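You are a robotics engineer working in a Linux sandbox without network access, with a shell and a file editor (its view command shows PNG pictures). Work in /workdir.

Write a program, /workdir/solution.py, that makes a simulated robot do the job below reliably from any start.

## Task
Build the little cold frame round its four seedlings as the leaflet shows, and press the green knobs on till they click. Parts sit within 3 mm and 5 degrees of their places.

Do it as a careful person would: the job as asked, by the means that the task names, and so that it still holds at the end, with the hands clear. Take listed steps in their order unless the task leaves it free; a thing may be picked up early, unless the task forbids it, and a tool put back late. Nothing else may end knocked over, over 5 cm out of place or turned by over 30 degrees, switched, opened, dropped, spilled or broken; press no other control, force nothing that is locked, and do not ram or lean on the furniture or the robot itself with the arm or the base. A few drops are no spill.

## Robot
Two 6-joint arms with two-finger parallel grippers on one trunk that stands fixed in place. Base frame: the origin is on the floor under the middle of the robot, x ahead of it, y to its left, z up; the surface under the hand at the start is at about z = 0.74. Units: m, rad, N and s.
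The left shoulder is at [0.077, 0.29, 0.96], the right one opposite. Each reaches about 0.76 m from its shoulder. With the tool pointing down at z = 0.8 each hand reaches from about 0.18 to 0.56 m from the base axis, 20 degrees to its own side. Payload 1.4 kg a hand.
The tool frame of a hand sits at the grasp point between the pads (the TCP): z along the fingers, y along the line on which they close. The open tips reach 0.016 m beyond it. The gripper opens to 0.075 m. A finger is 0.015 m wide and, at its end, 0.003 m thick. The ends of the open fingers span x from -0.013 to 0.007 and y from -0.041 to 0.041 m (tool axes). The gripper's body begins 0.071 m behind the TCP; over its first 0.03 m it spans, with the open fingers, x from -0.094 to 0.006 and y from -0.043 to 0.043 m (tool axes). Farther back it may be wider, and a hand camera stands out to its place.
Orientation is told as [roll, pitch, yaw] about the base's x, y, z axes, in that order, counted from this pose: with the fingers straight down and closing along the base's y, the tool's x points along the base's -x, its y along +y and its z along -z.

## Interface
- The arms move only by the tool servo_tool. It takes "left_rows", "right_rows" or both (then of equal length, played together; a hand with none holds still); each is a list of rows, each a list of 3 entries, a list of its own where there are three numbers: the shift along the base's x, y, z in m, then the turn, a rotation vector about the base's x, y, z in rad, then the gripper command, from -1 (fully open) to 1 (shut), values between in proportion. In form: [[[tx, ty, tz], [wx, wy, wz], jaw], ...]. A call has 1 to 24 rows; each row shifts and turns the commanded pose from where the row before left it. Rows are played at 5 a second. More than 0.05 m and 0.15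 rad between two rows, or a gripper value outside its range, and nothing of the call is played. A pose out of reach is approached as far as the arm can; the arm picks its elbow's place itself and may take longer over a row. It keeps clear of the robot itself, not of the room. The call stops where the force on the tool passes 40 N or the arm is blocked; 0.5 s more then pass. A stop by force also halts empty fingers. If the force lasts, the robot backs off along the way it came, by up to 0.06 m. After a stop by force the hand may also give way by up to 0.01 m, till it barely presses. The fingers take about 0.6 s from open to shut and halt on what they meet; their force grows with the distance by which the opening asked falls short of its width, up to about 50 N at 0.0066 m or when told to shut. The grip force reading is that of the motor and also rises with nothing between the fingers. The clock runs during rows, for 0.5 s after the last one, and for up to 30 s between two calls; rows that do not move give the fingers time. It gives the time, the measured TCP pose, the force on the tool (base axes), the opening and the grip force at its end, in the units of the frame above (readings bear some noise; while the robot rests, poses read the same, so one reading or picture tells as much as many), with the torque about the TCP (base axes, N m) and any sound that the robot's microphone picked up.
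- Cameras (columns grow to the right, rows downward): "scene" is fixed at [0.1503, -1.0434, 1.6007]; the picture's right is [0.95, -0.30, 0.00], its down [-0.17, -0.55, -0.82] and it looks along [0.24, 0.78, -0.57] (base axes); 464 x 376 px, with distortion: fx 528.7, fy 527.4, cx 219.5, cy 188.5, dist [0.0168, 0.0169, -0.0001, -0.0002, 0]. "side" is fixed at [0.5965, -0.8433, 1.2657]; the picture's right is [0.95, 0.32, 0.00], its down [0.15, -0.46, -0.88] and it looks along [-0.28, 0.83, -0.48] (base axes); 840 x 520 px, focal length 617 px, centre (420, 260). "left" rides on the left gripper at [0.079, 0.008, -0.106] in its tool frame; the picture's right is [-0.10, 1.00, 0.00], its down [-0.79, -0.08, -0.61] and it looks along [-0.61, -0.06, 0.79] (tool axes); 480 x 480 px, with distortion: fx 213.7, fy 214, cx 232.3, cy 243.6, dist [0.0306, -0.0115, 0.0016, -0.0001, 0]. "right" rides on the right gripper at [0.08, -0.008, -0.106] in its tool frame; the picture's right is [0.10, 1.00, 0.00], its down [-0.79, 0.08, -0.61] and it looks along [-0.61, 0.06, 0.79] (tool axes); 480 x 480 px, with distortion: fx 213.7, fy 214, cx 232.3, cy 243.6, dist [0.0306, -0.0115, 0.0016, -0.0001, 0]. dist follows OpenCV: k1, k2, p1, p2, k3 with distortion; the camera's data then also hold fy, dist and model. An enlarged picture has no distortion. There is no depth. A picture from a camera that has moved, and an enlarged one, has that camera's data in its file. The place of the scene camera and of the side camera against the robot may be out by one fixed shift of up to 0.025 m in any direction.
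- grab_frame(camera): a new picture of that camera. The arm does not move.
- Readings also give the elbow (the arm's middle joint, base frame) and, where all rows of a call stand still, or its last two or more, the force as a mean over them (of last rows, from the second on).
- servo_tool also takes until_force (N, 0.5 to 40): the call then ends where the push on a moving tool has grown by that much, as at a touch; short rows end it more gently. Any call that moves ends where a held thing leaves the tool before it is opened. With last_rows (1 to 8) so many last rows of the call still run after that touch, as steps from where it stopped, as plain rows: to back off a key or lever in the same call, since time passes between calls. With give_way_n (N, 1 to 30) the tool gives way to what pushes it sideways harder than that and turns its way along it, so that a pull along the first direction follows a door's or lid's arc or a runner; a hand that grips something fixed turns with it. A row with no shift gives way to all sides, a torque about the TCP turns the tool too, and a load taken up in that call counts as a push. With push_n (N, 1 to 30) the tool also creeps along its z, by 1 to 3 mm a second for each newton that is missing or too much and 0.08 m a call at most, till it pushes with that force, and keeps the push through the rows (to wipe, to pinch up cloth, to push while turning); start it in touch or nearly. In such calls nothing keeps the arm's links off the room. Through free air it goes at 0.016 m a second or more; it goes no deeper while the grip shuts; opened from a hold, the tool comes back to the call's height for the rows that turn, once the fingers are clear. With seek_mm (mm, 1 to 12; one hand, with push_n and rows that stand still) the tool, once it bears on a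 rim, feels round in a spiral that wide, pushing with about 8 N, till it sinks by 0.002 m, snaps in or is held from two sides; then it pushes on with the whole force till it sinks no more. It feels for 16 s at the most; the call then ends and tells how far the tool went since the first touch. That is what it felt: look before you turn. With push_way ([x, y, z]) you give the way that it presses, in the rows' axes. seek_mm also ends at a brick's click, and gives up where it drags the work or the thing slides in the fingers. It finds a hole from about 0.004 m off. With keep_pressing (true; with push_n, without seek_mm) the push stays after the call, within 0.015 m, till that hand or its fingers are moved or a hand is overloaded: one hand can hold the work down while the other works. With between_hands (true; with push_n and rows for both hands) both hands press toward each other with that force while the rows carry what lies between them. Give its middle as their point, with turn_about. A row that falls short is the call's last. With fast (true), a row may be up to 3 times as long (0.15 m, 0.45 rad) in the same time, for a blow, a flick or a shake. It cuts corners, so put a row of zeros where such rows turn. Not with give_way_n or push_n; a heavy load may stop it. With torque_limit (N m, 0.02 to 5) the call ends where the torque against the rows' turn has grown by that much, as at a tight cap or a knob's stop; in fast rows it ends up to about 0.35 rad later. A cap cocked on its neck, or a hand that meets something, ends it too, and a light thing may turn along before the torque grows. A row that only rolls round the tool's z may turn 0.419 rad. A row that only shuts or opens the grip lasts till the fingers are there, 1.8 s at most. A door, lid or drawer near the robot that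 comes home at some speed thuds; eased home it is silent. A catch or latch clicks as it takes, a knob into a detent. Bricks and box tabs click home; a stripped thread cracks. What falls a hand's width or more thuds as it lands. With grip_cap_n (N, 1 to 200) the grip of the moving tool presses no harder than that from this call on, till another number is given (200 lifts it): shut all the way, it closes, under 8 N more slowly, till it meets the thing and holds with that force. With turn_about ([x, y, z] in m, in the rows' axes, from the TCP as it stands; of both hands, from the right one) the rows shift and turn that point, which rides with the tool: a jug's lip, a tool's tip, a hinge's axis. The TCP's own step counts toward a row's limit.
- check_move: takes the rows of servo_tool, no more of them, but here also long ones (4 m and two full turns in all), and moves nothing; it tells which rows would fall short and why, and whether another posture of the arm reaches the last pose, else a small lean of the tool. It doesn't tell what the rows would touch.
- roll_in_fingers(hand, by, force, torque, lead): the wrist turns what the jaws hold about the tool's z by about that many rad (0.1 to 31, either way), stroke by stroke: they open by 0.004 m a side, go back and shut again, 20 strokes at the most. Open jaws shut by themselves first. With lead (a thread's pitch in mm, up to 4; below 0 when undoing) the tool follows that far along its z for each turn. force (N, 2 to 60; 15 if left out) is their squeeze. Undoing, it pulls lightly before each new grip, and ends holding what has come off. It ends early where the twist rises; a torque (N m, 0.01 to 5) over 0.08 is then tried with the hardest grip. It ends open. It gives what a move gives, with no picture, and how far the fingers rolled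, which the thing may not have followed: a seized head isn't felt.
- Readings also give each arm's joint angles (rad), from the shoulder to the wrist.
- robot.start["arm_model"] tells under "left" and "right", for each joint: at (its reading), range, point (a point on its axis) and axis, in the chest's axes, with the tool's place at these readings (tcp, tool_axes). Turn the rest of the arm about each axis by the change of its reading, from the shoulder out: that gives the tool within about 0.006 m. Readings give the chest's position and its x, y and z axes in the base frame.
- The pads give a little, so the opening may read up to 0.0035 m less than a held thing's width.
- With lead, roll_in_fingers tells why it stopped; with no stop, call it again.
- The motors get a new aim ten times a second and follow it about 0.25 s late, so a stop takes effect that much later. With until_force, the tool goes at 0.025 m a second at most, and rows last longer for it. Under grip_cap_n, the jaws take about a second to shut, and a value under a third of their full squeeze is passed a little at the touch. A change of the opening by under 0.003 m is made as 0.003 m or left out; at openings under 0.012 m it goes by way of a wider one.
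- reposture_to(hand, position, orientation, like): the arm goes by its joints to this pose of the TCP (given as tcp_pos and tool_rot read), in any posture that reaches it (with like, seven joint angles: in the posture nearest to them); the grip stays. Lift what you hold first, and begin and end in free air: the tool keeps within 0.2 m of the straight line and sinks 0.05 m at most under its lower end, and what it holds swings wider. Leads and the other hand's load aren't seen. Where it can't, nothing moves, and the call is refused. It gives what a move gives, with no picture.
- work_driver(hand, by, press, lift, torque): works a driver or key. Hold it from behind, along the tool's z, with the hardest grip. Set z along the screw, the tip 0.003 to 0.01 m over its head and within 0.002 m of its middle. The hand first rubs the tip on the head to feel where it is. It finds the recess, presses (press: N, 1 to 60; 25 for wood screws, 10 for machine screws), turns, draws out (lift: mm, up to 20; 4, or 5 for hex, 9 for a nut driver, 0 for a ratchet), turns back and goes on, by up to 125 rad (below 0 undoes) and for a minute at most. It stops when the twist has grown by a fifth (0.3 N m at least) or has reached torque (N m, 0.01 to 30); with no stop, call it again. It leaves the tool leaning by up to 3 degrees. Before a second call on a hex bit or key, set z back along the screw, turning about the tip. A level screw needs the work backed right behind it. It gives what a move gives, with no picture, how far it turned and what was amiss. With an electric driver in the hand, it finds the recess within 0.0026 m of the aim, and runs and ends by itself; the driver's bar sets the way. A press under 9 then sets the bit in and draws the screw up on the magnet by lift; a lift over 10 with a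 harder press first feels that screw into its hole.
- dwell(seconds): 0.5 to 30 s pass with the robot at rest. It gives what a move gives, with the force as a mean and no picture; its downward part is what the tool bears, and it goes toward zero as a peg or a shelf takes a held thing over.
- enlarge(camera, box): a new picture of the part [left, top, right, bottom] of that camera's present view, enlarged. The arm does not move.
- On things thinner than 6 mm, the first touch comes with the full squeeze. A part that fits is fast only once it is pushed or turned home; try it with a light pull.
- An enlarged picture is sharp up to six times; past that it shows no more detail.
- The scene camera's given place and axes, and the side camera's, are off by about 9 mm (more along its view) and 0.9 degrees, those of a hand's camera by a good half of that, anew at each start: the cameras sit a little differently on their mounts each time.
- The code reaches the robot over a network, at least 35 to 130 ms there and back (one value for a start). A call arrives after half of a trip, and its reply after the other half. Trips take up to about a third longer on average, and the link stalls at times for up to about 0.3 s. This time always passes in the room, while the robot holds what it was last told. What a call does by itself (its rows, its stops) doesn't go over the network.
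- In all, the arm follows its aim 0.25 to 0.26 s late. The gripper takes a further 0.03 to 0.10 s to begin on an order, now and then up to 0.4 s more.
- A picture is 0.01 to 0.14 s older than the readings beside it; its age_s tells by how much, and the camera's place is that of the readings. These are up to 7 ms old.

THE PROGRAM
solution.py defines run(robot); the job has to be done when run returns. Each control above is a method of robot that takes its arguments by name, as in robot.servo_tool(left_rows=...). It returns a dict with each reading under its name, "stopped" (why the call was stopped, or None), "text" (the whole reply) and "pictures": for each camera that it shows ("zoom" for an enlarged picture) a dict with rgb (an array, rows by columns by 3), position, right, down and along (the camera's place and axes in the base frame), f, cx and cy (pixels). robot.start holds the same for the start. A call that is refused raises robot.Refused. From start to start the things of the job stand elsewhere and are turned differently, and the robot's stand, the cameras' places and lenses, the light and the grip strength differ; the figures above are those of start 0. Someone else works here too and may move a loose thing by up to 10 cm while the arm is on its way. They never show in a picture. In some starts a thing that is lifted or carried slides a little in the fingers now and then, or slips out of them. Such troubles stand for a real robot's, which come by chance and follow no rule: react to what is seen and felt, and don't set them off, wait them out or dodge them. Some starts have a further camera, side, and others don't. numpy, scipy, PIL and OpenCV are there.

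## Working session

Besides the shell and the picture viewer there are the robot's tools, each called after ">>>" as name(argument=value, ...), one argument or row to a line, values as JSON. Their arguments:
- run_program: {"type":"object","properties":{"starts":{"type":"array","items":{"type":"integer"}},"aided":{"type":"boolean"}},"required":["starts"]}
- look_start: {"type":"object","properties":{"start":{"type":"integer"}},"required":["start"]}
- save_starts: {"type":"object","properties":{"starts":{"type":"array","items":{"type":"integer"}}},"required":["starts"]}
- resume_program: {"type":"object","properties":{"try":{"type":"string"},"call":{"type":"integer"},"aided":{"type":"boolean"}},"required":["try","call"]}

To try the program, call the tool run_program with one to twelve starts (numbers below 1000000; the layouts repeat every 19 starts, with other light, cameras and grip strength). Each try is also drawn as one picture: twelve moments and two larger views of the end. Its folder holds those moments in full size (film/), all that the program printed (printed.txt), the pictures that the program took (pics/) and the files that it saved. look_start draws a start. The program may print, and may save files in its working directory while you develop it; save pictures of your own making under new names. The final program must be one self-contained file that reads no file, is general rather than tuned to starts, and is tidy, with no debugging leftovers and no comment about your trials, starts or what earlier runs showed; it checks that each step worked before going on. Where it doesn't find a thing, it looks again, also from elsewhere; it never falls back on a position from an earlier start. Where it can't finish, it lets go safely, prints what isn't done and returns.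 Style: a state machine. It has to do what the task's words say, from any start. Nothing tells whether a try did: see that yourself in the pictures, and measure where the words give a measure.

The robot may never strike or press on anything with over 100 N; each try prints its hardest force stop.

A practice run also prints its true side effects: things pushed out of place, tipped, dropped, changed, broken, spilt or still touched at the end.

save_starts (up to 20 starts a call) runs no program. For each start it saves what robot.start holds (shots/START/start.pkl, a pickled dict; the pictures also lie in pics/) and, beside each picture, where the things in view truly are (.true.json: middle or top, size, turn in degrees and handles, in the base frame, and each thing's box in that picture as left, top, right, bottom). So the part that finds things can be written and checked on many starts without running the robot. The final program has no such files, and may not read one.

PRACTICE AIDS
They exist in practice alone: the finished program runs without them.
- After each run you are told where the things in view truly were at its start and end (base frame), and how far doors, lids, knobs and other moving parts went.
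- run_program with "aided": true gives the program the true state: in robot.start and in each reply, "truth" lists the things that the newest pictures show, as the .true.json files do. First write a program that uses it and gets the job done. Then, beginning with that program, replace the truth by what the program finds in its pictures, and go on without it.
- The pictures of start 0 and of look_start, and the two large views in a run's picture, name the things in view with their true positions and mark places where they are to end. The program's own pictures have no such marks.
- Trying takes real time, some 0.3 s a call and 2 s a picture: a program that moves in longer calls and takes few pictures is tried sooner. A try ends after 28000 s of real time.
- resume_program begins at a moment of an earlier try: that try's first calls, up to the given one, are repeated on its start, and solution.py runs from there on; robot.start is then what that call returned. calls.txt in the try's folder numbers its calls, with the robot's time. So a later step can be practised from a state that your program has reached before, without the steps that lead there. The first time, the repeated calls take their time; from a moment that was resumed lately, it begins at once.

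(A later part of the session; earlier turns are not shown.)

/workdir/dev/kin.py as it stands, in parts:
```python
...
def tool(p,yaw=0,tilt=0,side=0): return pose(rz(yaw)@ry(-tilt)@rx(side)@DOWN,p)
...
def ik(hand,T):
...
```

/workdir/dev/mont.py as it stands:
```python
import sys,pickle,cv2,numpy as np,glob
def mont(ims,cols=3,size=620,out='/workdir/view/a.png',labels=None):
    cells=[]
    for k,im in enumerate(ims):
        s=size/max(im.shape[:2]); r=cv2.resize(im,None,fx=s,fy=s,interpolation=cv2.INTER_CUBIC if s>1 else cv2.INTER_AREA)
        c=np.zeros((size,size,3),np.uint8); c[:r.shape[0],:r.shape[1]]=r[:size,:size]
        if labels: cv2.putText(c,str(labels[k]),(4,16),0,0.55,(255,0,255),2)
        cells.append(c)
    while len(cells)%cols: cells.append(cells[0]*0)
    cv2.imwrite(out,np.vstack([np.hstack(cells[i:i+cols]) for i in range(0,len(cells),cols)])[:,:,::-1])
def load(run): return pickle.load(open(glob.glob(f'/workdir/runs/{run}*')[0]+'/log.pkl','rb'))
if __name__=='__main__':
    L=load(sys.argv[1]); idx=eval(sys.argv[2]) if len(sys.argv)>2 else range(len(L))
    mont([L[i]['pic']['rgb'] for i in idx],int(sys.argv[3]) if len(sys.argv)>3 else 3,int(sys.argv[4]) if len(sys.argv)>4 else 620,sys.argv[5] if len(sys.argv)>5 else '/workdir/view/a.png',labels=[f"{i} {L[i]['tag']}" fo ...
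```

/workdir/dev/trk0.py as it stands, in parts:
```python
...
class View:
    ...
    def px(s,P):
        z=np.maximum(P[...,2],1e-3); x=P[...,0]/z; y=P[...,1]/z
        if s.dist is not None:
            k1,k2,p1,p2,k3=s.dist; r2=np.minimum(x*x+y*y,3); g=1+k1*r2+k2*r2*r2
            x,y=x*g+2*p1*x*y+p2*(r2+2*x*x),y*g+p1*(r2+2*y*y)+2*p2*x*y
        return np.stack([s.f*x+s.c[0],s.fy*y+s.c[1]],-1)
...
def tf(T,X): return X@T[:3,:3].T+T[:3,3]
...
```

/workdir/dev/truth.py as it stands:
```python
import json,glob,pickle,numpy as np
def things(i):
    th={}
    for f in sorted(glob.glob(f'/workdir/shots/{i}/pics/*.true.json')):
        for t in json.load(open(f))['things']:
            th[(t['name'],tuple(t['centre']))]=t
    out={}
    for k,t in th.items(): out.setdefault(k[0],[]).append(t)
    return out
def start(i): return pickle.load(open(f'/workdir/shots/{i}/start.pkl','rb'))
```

View /workdir/view/a.png

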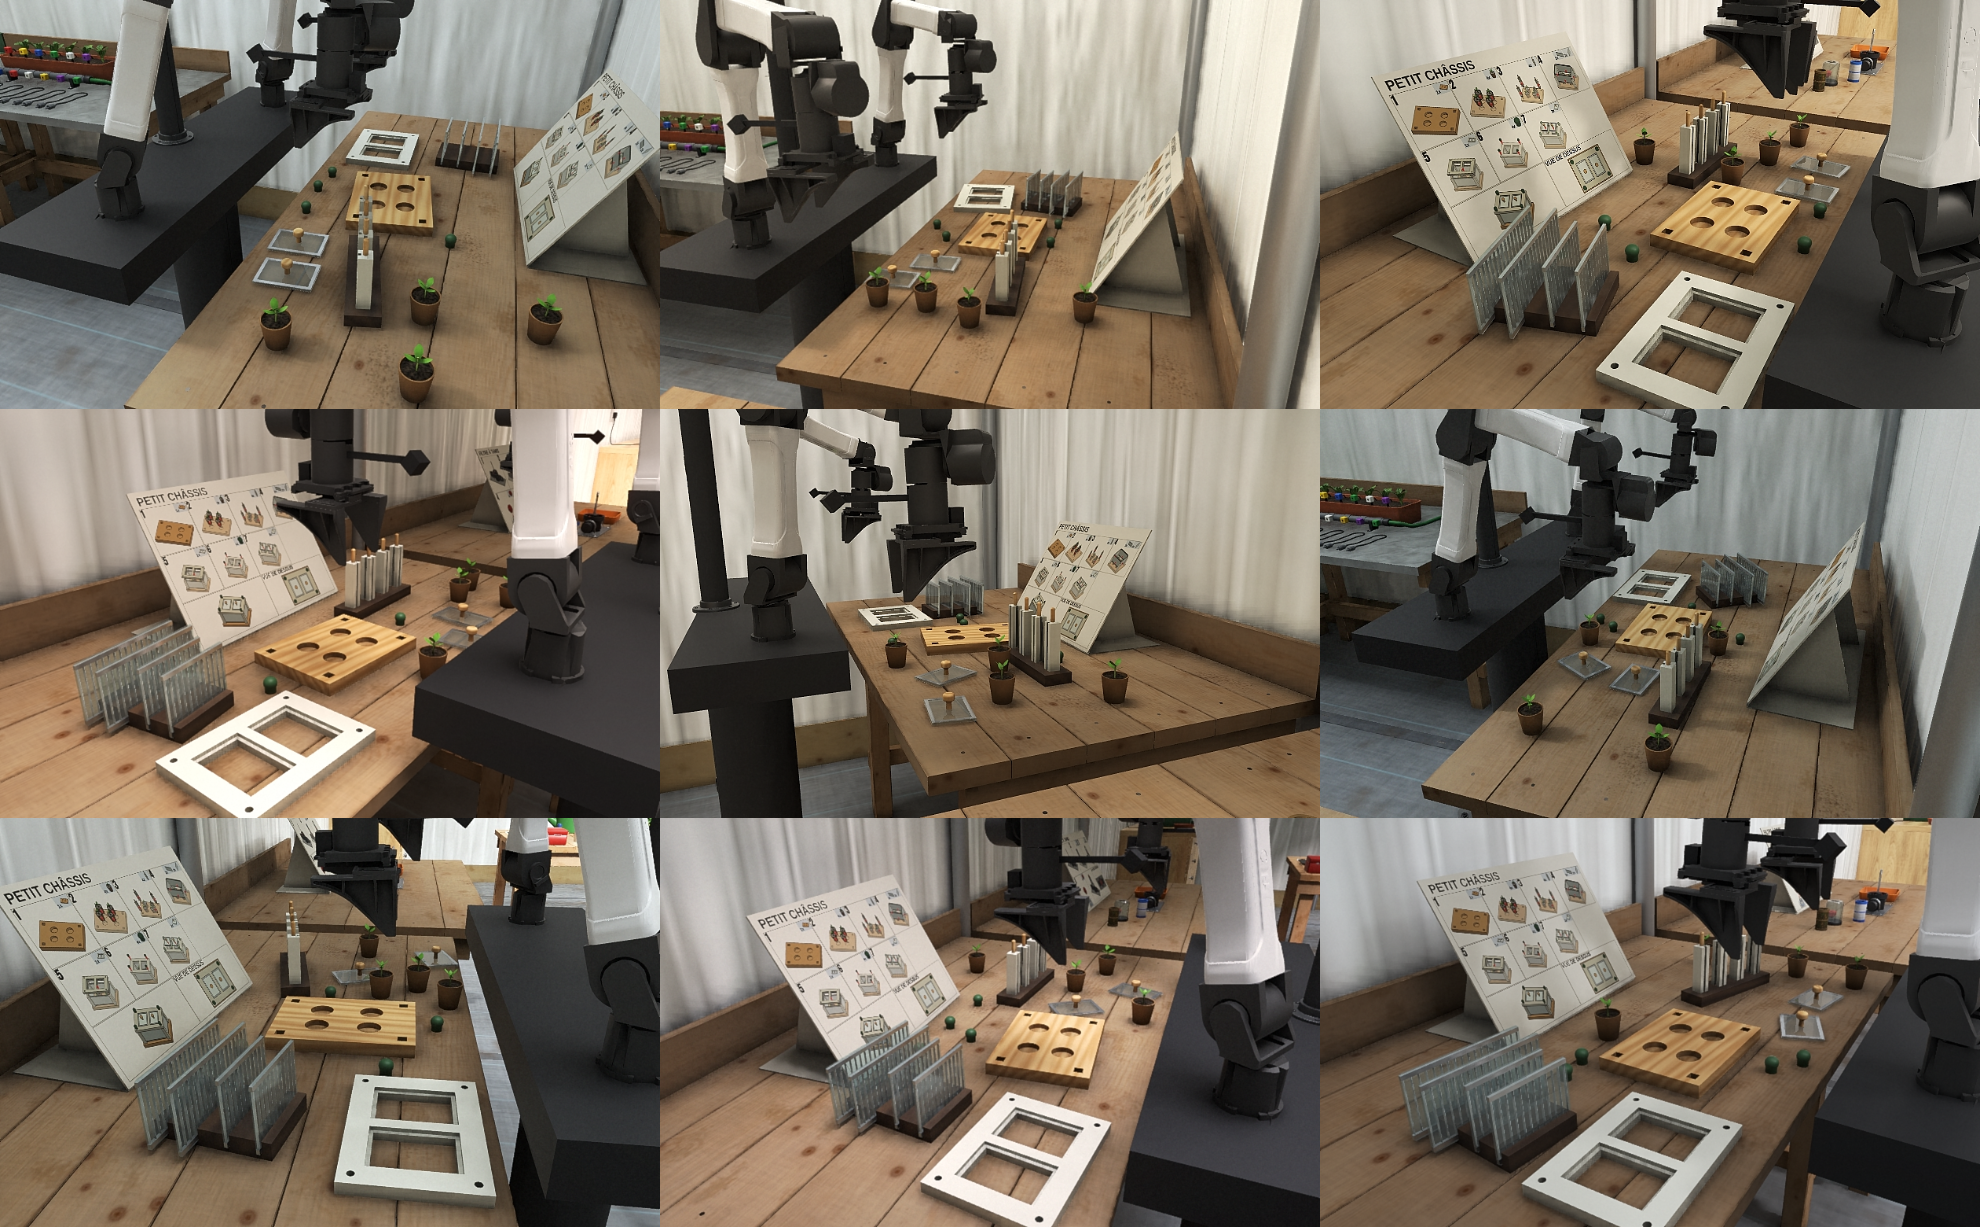

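View /workdir/view/b.png

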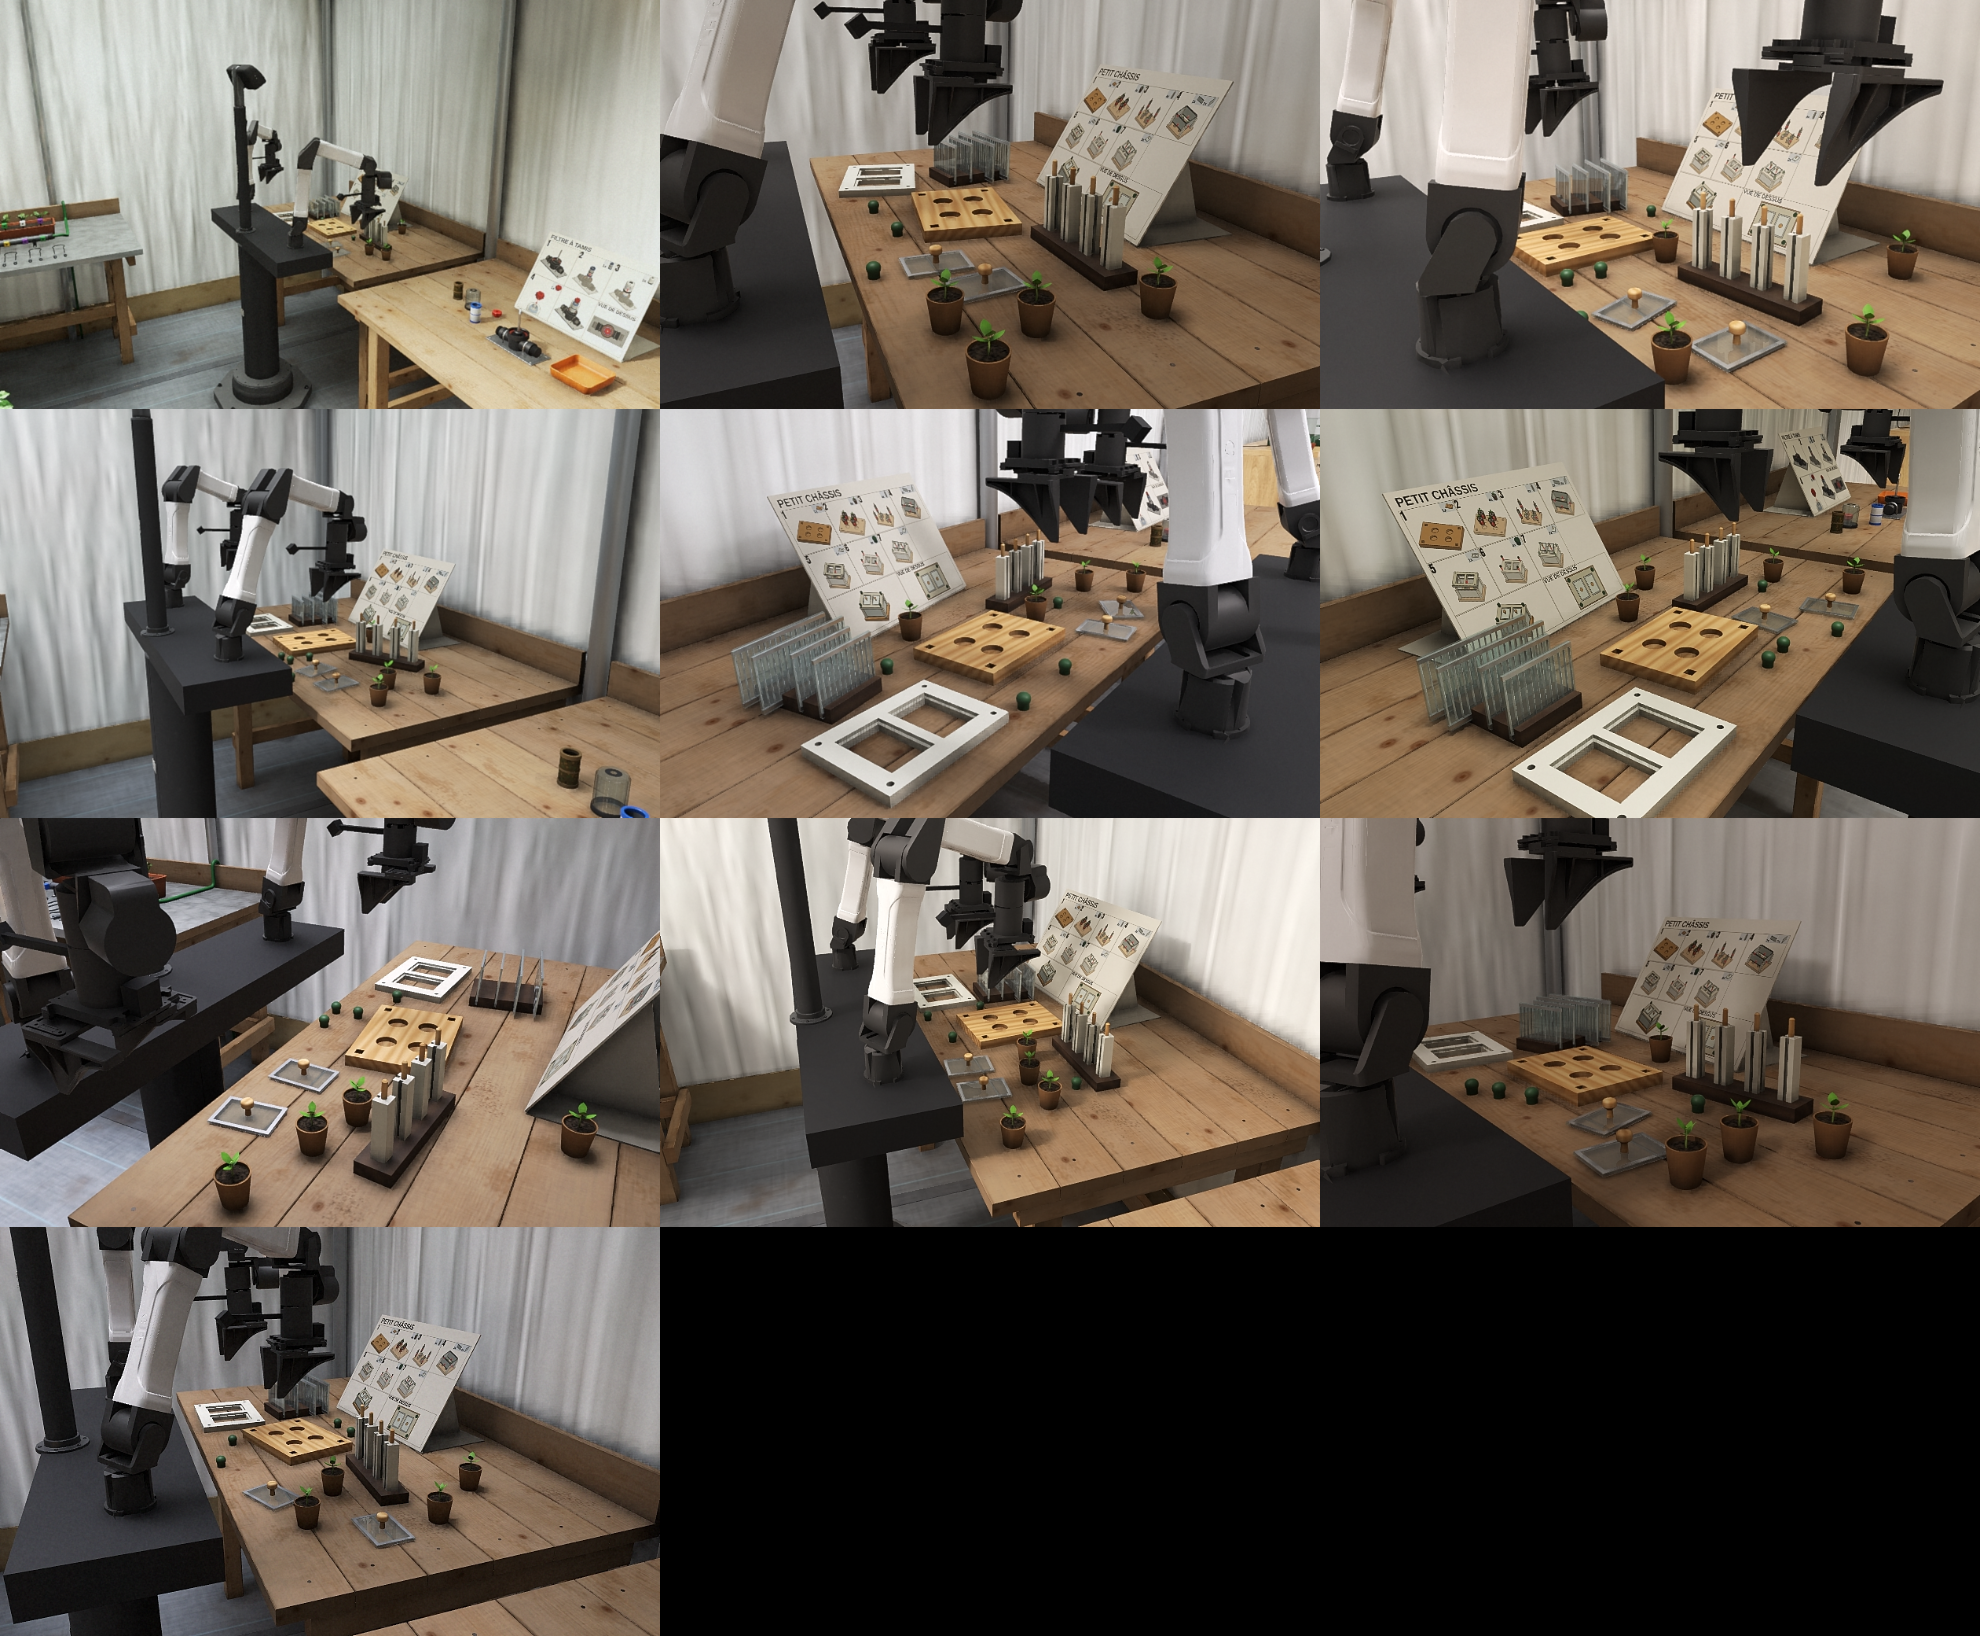

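```bash
cd /workdir/dev; python -c "
from mont import *
L=load('007')
for i,e in enumerate(L): print(i,e['tag'],e['cam'],end=' | ')
"; python mont.py 007 "[0,3,14,17,18,19,26,27,28,38,40,41]" 4 480
```

```text
0 cal left | 1 cal left | 2 cal left | 3 cal left | 4 cal left | 5 cal left | 6 cal left | 7 cal right | 8 cal right | 9 cal right | 10 cal right | 11 cal right | 12 cal right | 13 cal right | 14 fing left 0.075 left | 15 fing left 0.04 left | 16 fing left 0.02 left | 17 fing left 0 left | 18 shut left | 19 open left | 20 fing right 0.075 right | 21 fing right 0.04 right | 22 fing right 0.02 right | 23 fing right 0 right | 24 shut right | 25 open right | 26 post above right | 27 post at right | 28 post held right | 29 post side side | 30 post scene scene | 31 gripper side side | 32 post side side | 33 post scene scene | 34 gripper side side | 35 post side side | 36 post scene scene | 37 gripper side side | 38 rack socket right | 39 rack side | 40 pane above left | 41 pane at left | 42 pane held left | 43 rack side | 44 pane side side | 45 pane scene scene | 46 pane side side | 47 pane scene scene | 48 pane side side | 49 pane scene scene | 50 knob side | 51  side | 52  scene | 
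```

View /workdir/view/a.png

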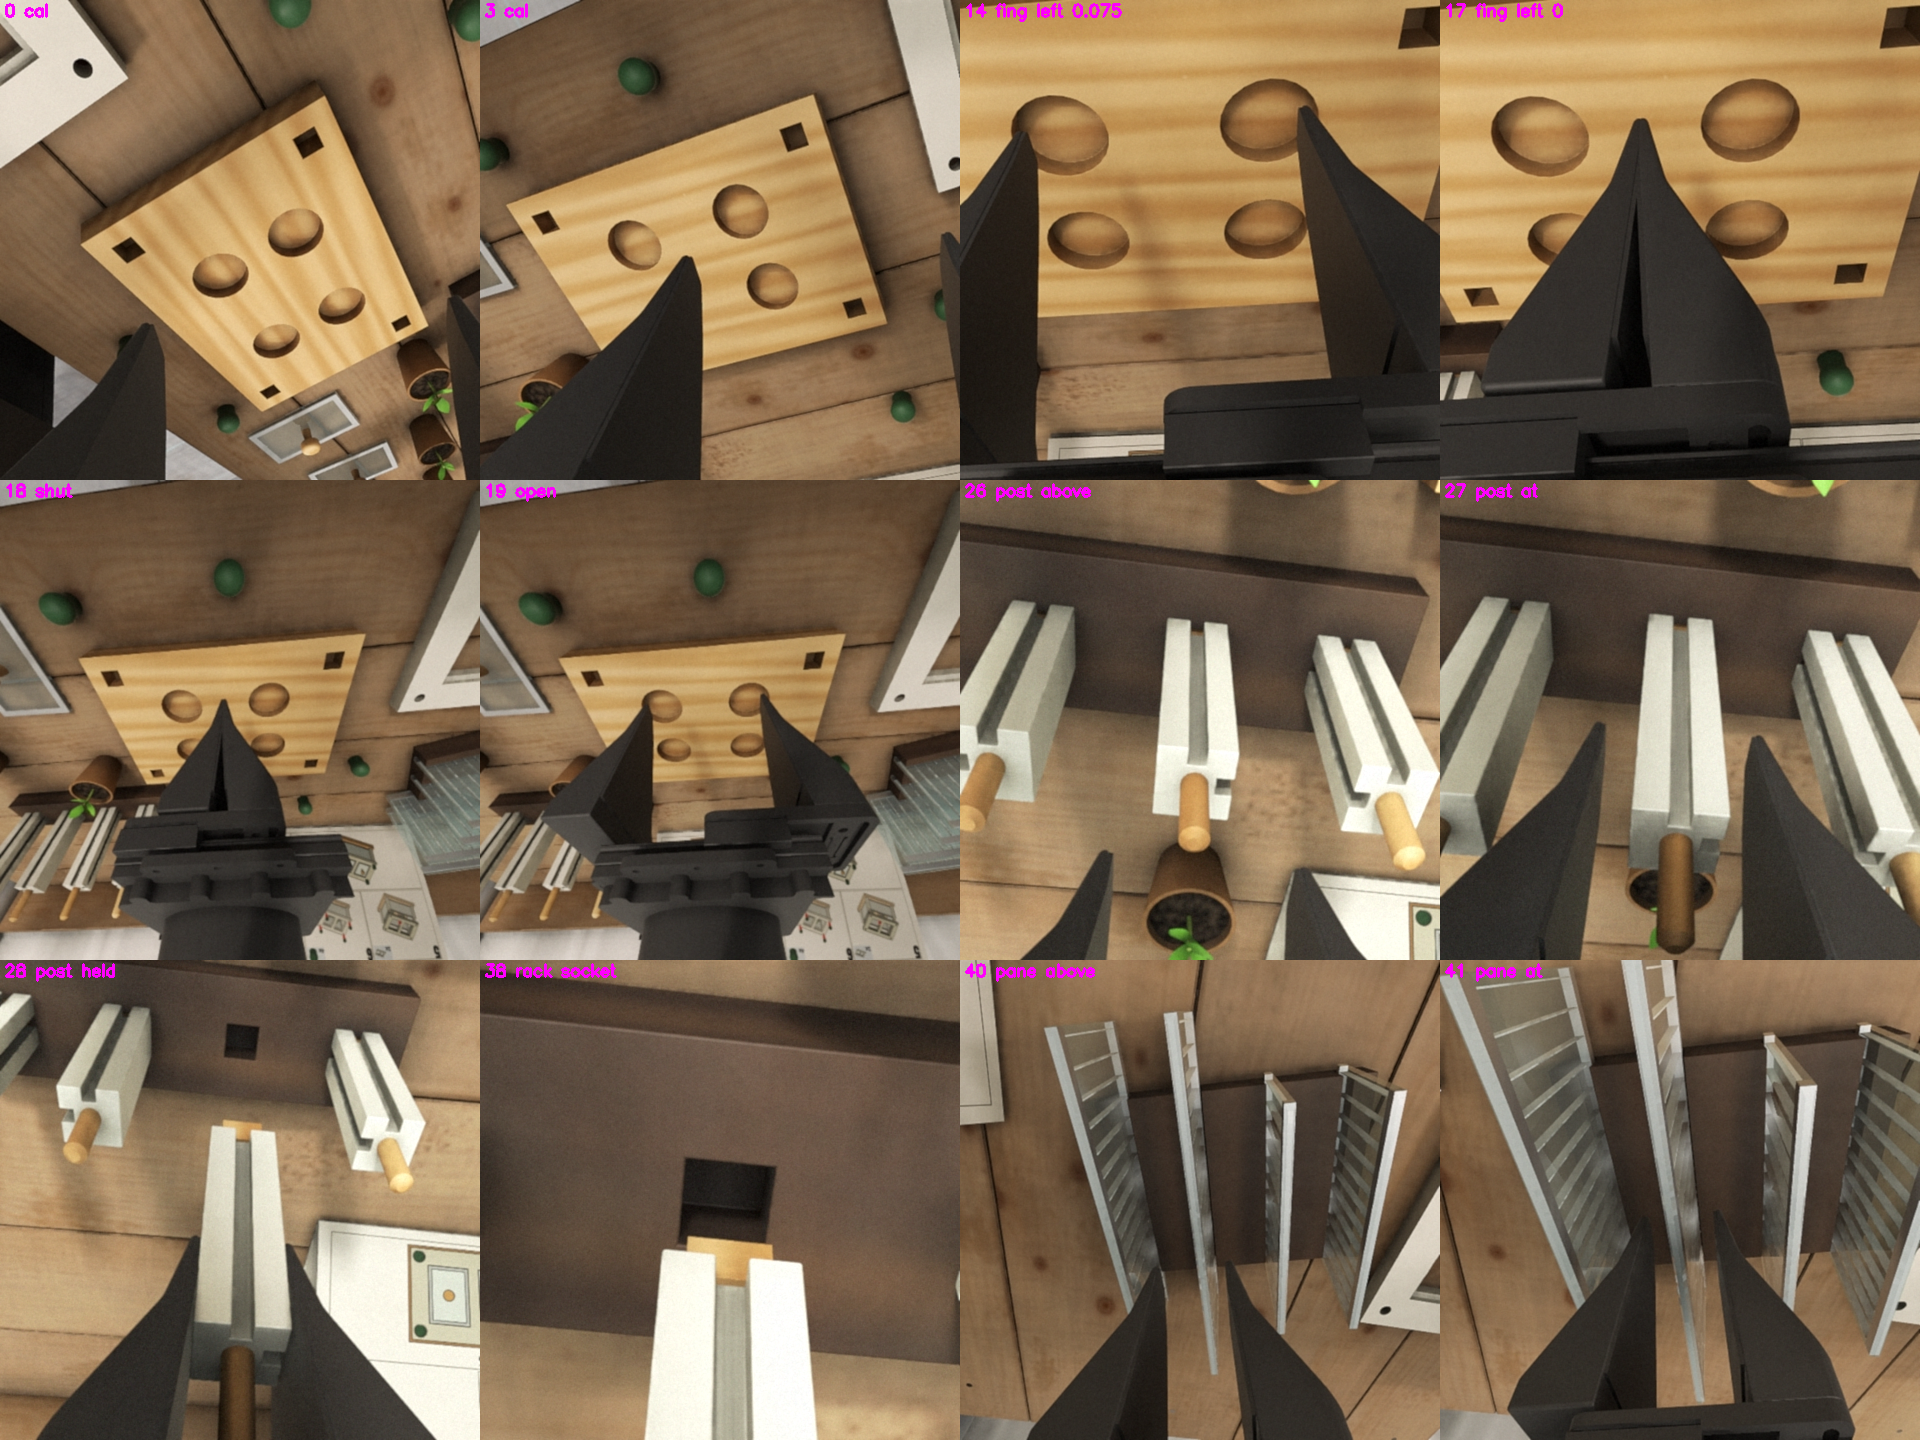

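```bash
cd /workdir/dev; ls -l --time-style=full-iso ../runs/006_start6/calls.txt ../runs/006_start7/calls.txt ../runs/006_start6/pics | head -8; ls -l --time-style=full-iso ../runs/006_start7/pics | head -4; tail -3 ../runs/007_start2/calls.txt; df -h /workdir | tail -1; python -c "
from kin import *
np.set_printoptions(precision=3,suppress=True)
for p,y,t in [([.27,.30,1.12],0,.2),([.25,.12,1.10],.35,.2),([.27,.46,1.10],-.5,.2),([.42,.25,1.07],0,.35),([.15,.52,1.08],1.0,.1)]:
    print(p,ik('left',tool(p,y,t)))
from truth import *
for i in range(0,19,3):
    d=start(i); print(i,d['left_tcp_pos'],d['left_tool_rot'],d['right_tcp_pos'],d['right_tool_rot'])
"
```

```text
-rw-r--r-- 1 agent agent 3122 1970-01-01 00:00:00.000000000 +0000 ../runs/006_start6/calls.txt
-rw-r--r-- 1 agent agent 2564 1970-01-01 00:00:00.000000000 +0000 ../runs/006_start7/calls.txt

../runs/006_start6/pics:
total 20740
-rw-r--r-- 1 agent agent    276 1970-01-01 00:00:00.000000000 +0000 000_left.json
-rw-r--r-- 1 agent agent 304650 1970-01-01 00:00:00.000000000 +0000 000_left.png
-rw-r--r-- 1 agent agent    278 1970-01-01 00:00:00.000000000 +0000 000_right.json
total 19244
-rw-r--r-- 1 agent agent    279 1970-01-01 00:00:00.000000000 +0000 000_left.json
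-rw-r--r-- 1 agent agent 346150 1970-01-01 00:00:00.000000000 +0000 000_left.png
-rw-r--r-- 1 agent agent    277 1970-01-01 00:00:00.000000000 +0000 000_right.json
121 146.8 s enlarge
122 146.9 s grab_frame
123 147.0 s grab_frame
/dev/vda        252G  1.8G   80G   3% /
[0.27, 0.3, 1.12] (array([-0.   , -0.089,  1.305,  1.725,  1.571, -0.   ]), np.float64(0.07146864776973494))
[0.25, 0.12, 1.1] (array([0.725, 0.07 , 1.236, 1.739, 1.746, 1.066]), np.float64(0.0625824207816143))
[0.27, 0.46, 1.1] (array([-0.617,  0.08 ,  1.225,  1.748,  1.391, -1.109]), np.float64(0.06123920832932861))
[0.42, 0.25, 1.07] (array([0.144, 0.267, 1.152, 1.376, 1.62 , 0.136]), np.float64(0.05272626450991613))
[0.15, 0.52, 1.08] (array([-1.164,  0.021,  1.384,  1.638,  1.555, -0.163]), np.float64(0.08216301619126831))
0 [0.3135, 0.1184, 0.9812] [0.002, -0.006, -0.004] [0.3138, -0.1133, 0.9612] [0.012, -0.001, 0.003]
3 [0.3337, 0.3073, 0.9617] [-0.007, -0.002, -0.007] [0.3047, -0.3837, 0.9585] [-0.007, 0.004, -0.004]
6 [0.3148, 0.1108, 0.9621] [-0.01, -0.002, -0.005] [0.285, -0.1736, 1.0104] [0.005, 0.002, 0.006]
9 [0.2351, 0.4879, 0.9615] [0.009, 0.0, 0.003] [0.281, -0.4308, 0.9591] [-0.009, 0.002, -0.004]
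12 [0.281, 0.4331, 0.9598] [0.005, 0.009, 0.004] [0.3526, -0.1781, 0.962] [0.007, -0.003, 0.005]
15 [0.3314, 0.2172, 0.9921] [0.005, -0.005, -0.003] [0.2899, -0.4134, 0.9579] [-0.003, 0.005, -0.003]
18 [0.2999, 0.258, 0.9606] [0.003, -0.002, -0.003] [0.3213, -0.091, 0.9611] [0.009, -0.002, 0.002]
```

```bash
cd /workdir/dev; python mont.py 007 "[31,34,37,44,46,50,43,39,42]" 3 640
```

```text
(no output)
```

View /workdir/view/a.png

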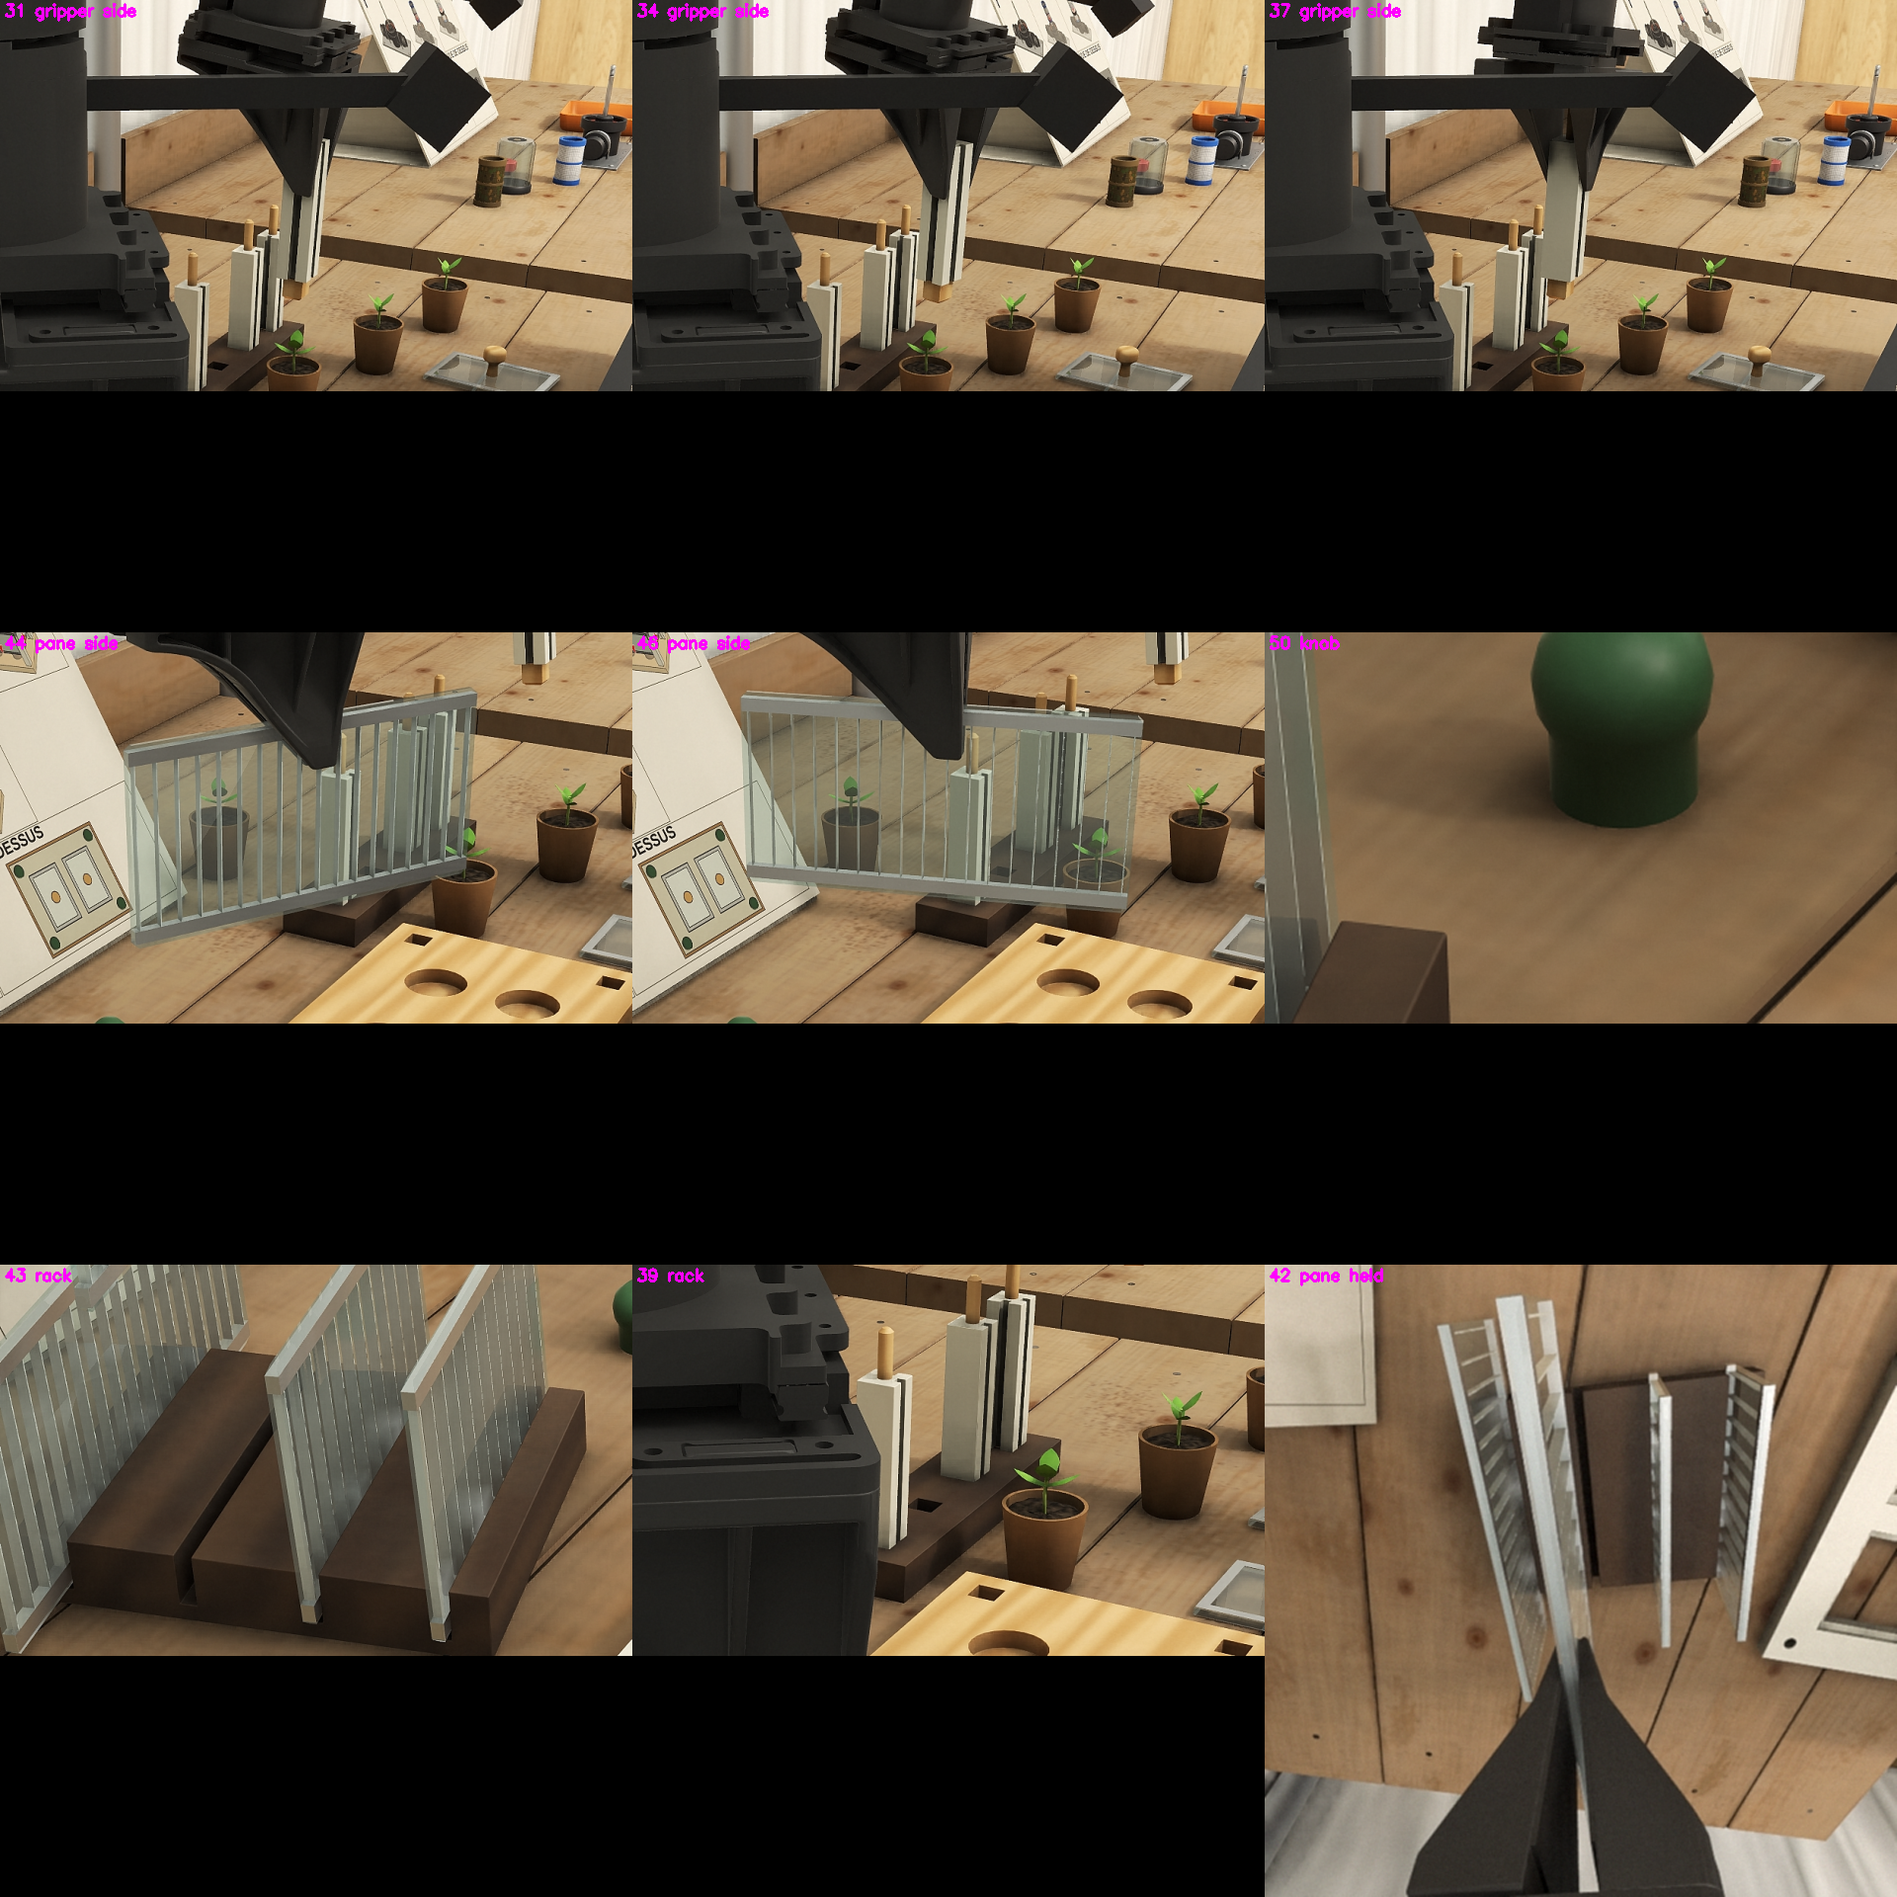

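```bash
cd /workdir/dev; cat > m_tip.py <<'E'
from pfit import *
L=load('007')
ims=[]
for i in (14,15,16,17,20,21,22,23):
    e=L[i]; h=e['cam']; v=View(e['pic']); T,C=e['pic']['est'][h]; M=inv(C)@T; w=e['read'][h+'_width']
    for s in(-1,1):
        if w<.01 and s>0: continue
        pts=np.array([[7,0,16],[7,3,16],[-8,0,16],[7,4.7,-2],[7,0,-2]])/1000; pts[:,1]=s*(pts[:,1]+w/2)
        u=v.px(tf(M,pts)); c=np.round(u[0]).astype(int)+[0,25]
        im=cv2.getRectSubPix(v.rgb.astype(np.uint8),(100,100),tuple(map(float,c+.5))); im=cv2.resize((255*(im/255.)**.6).astype(np.uint8),None,fx=4,fy=4,interpolation=cv2.INTER_CUBIC)
        for p in u: cv2.circle(im,tuple(np.round((p-c+49.5)*4-.5).astype(int)),2,(255,0,255),-1)
        ims.append(im)
mont(ims,5,380)
E
python m_tip.py
```

```text
(no output)
```

View /workdir/view/a.png

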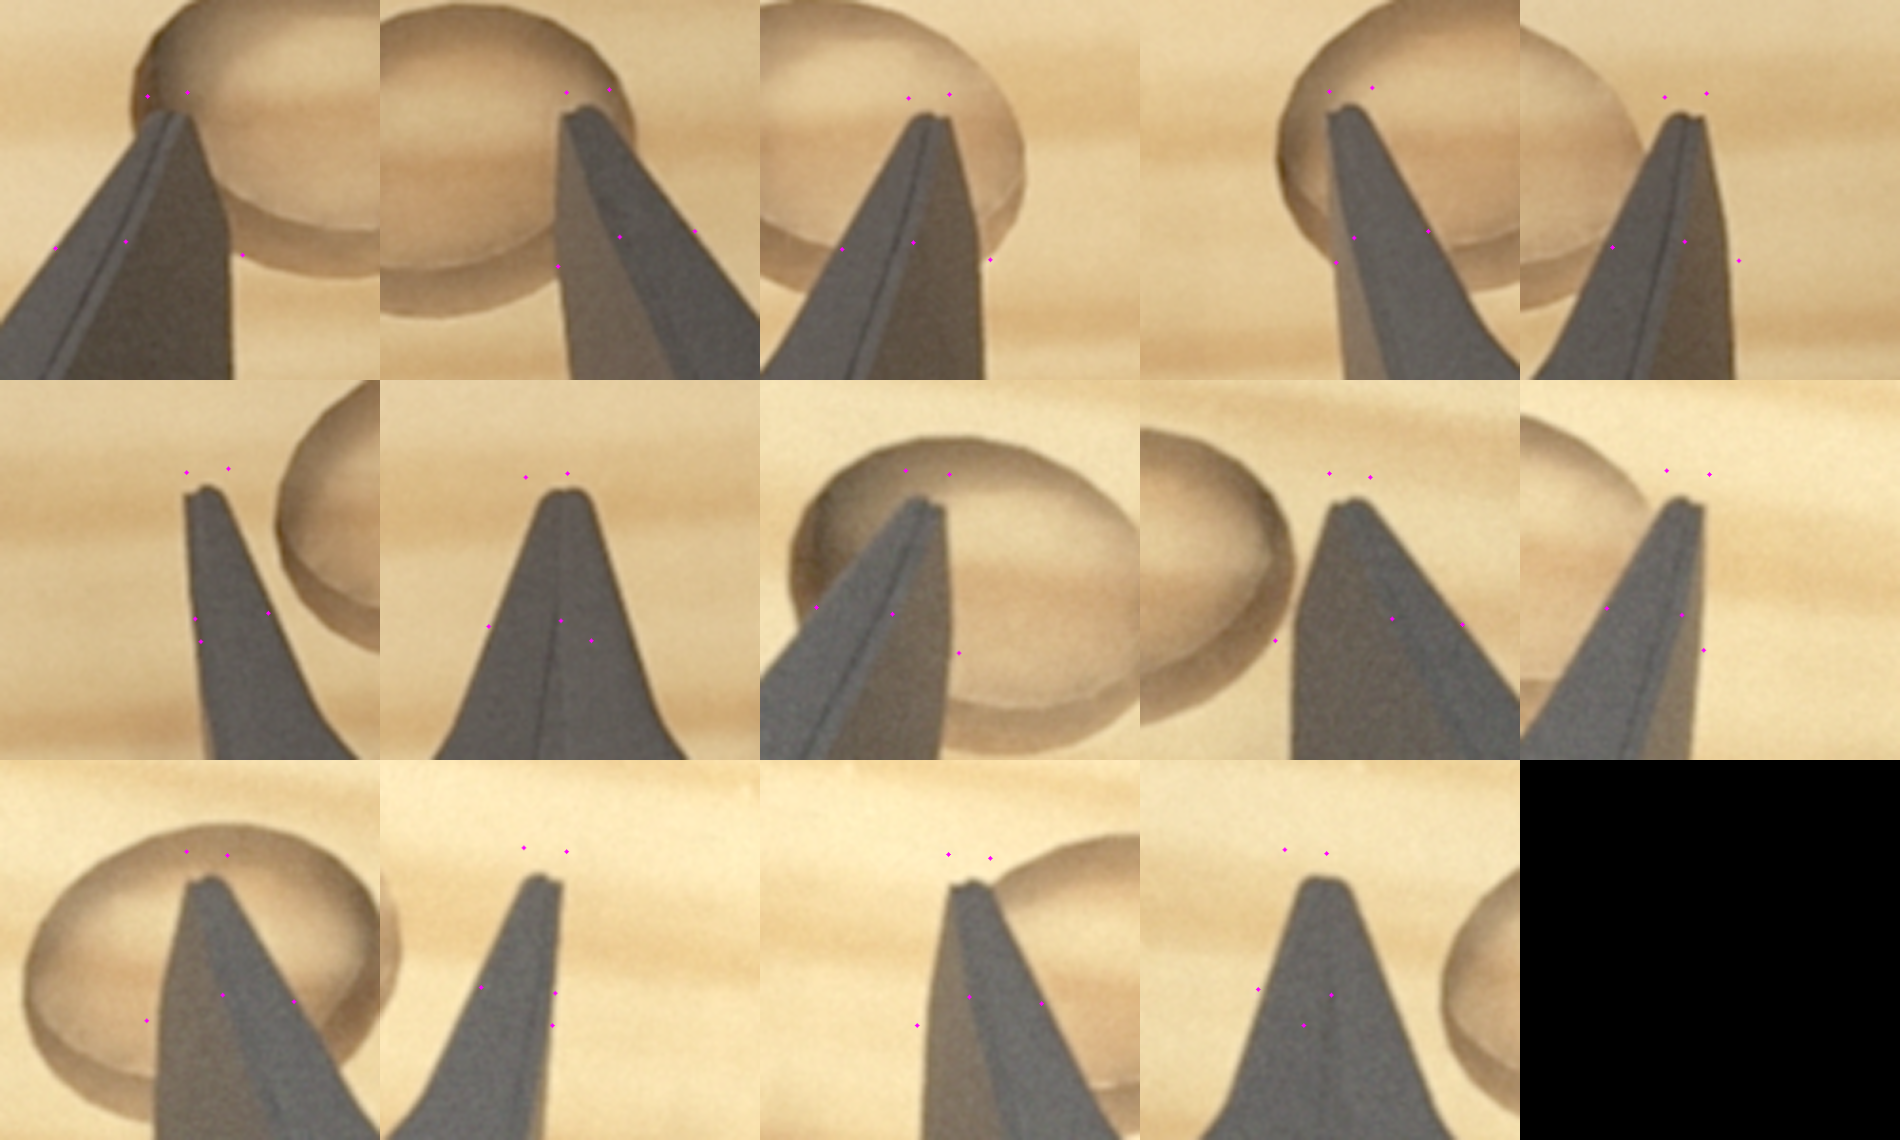

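```bash
cd /workdir/dev; cat > m_col.py <<'E'
from truth import *; from mont import *; from trk0 import *
ims=[]
for i,c in [(0,'right'),(1,'left'),(9,'right'),(17,'left'),(16,'right'),(14,'left')]:
    p=start(i)['pictures'][c]; im=cv2.GaussianBlur(p['rgb'].astype(np.float32),(0,0),.8)[:330]; l=np.log(im+6)
    a=l[...,0]-l[...,2]; b=l[...,1]-(l[...,0]+l[...,2])/2; y=l.mean(2)
    m=[np.median(x[40:200,60:420]) for x in(a,b,y)]; print(i,np.round(m,2))
    ims.append(np.hstack([p['rgb'][:330]]+[cv2.applyColorMap(np.clip(128+(x-k)*s,0,255).astype(np.uint8),cv2.COLORMAP_TURBO)[...,::-1] for x,k,s in zip((a,b,y),m,(160,400,100))]))
cv2.imwrite('/workdir/view/a.png',np.vstack(ims)[...,::-1])
E
python m_col.py
```

```text
0 [0.45 0.05 4.79]
1 [0.48 0.04 4.59]
9 [0.34 0.07 5.2 ]
17 [0.11 0.02 4.49]
16 [0.48 0.02 4.62]
14 [0.5  0.04 4.9 ]
```

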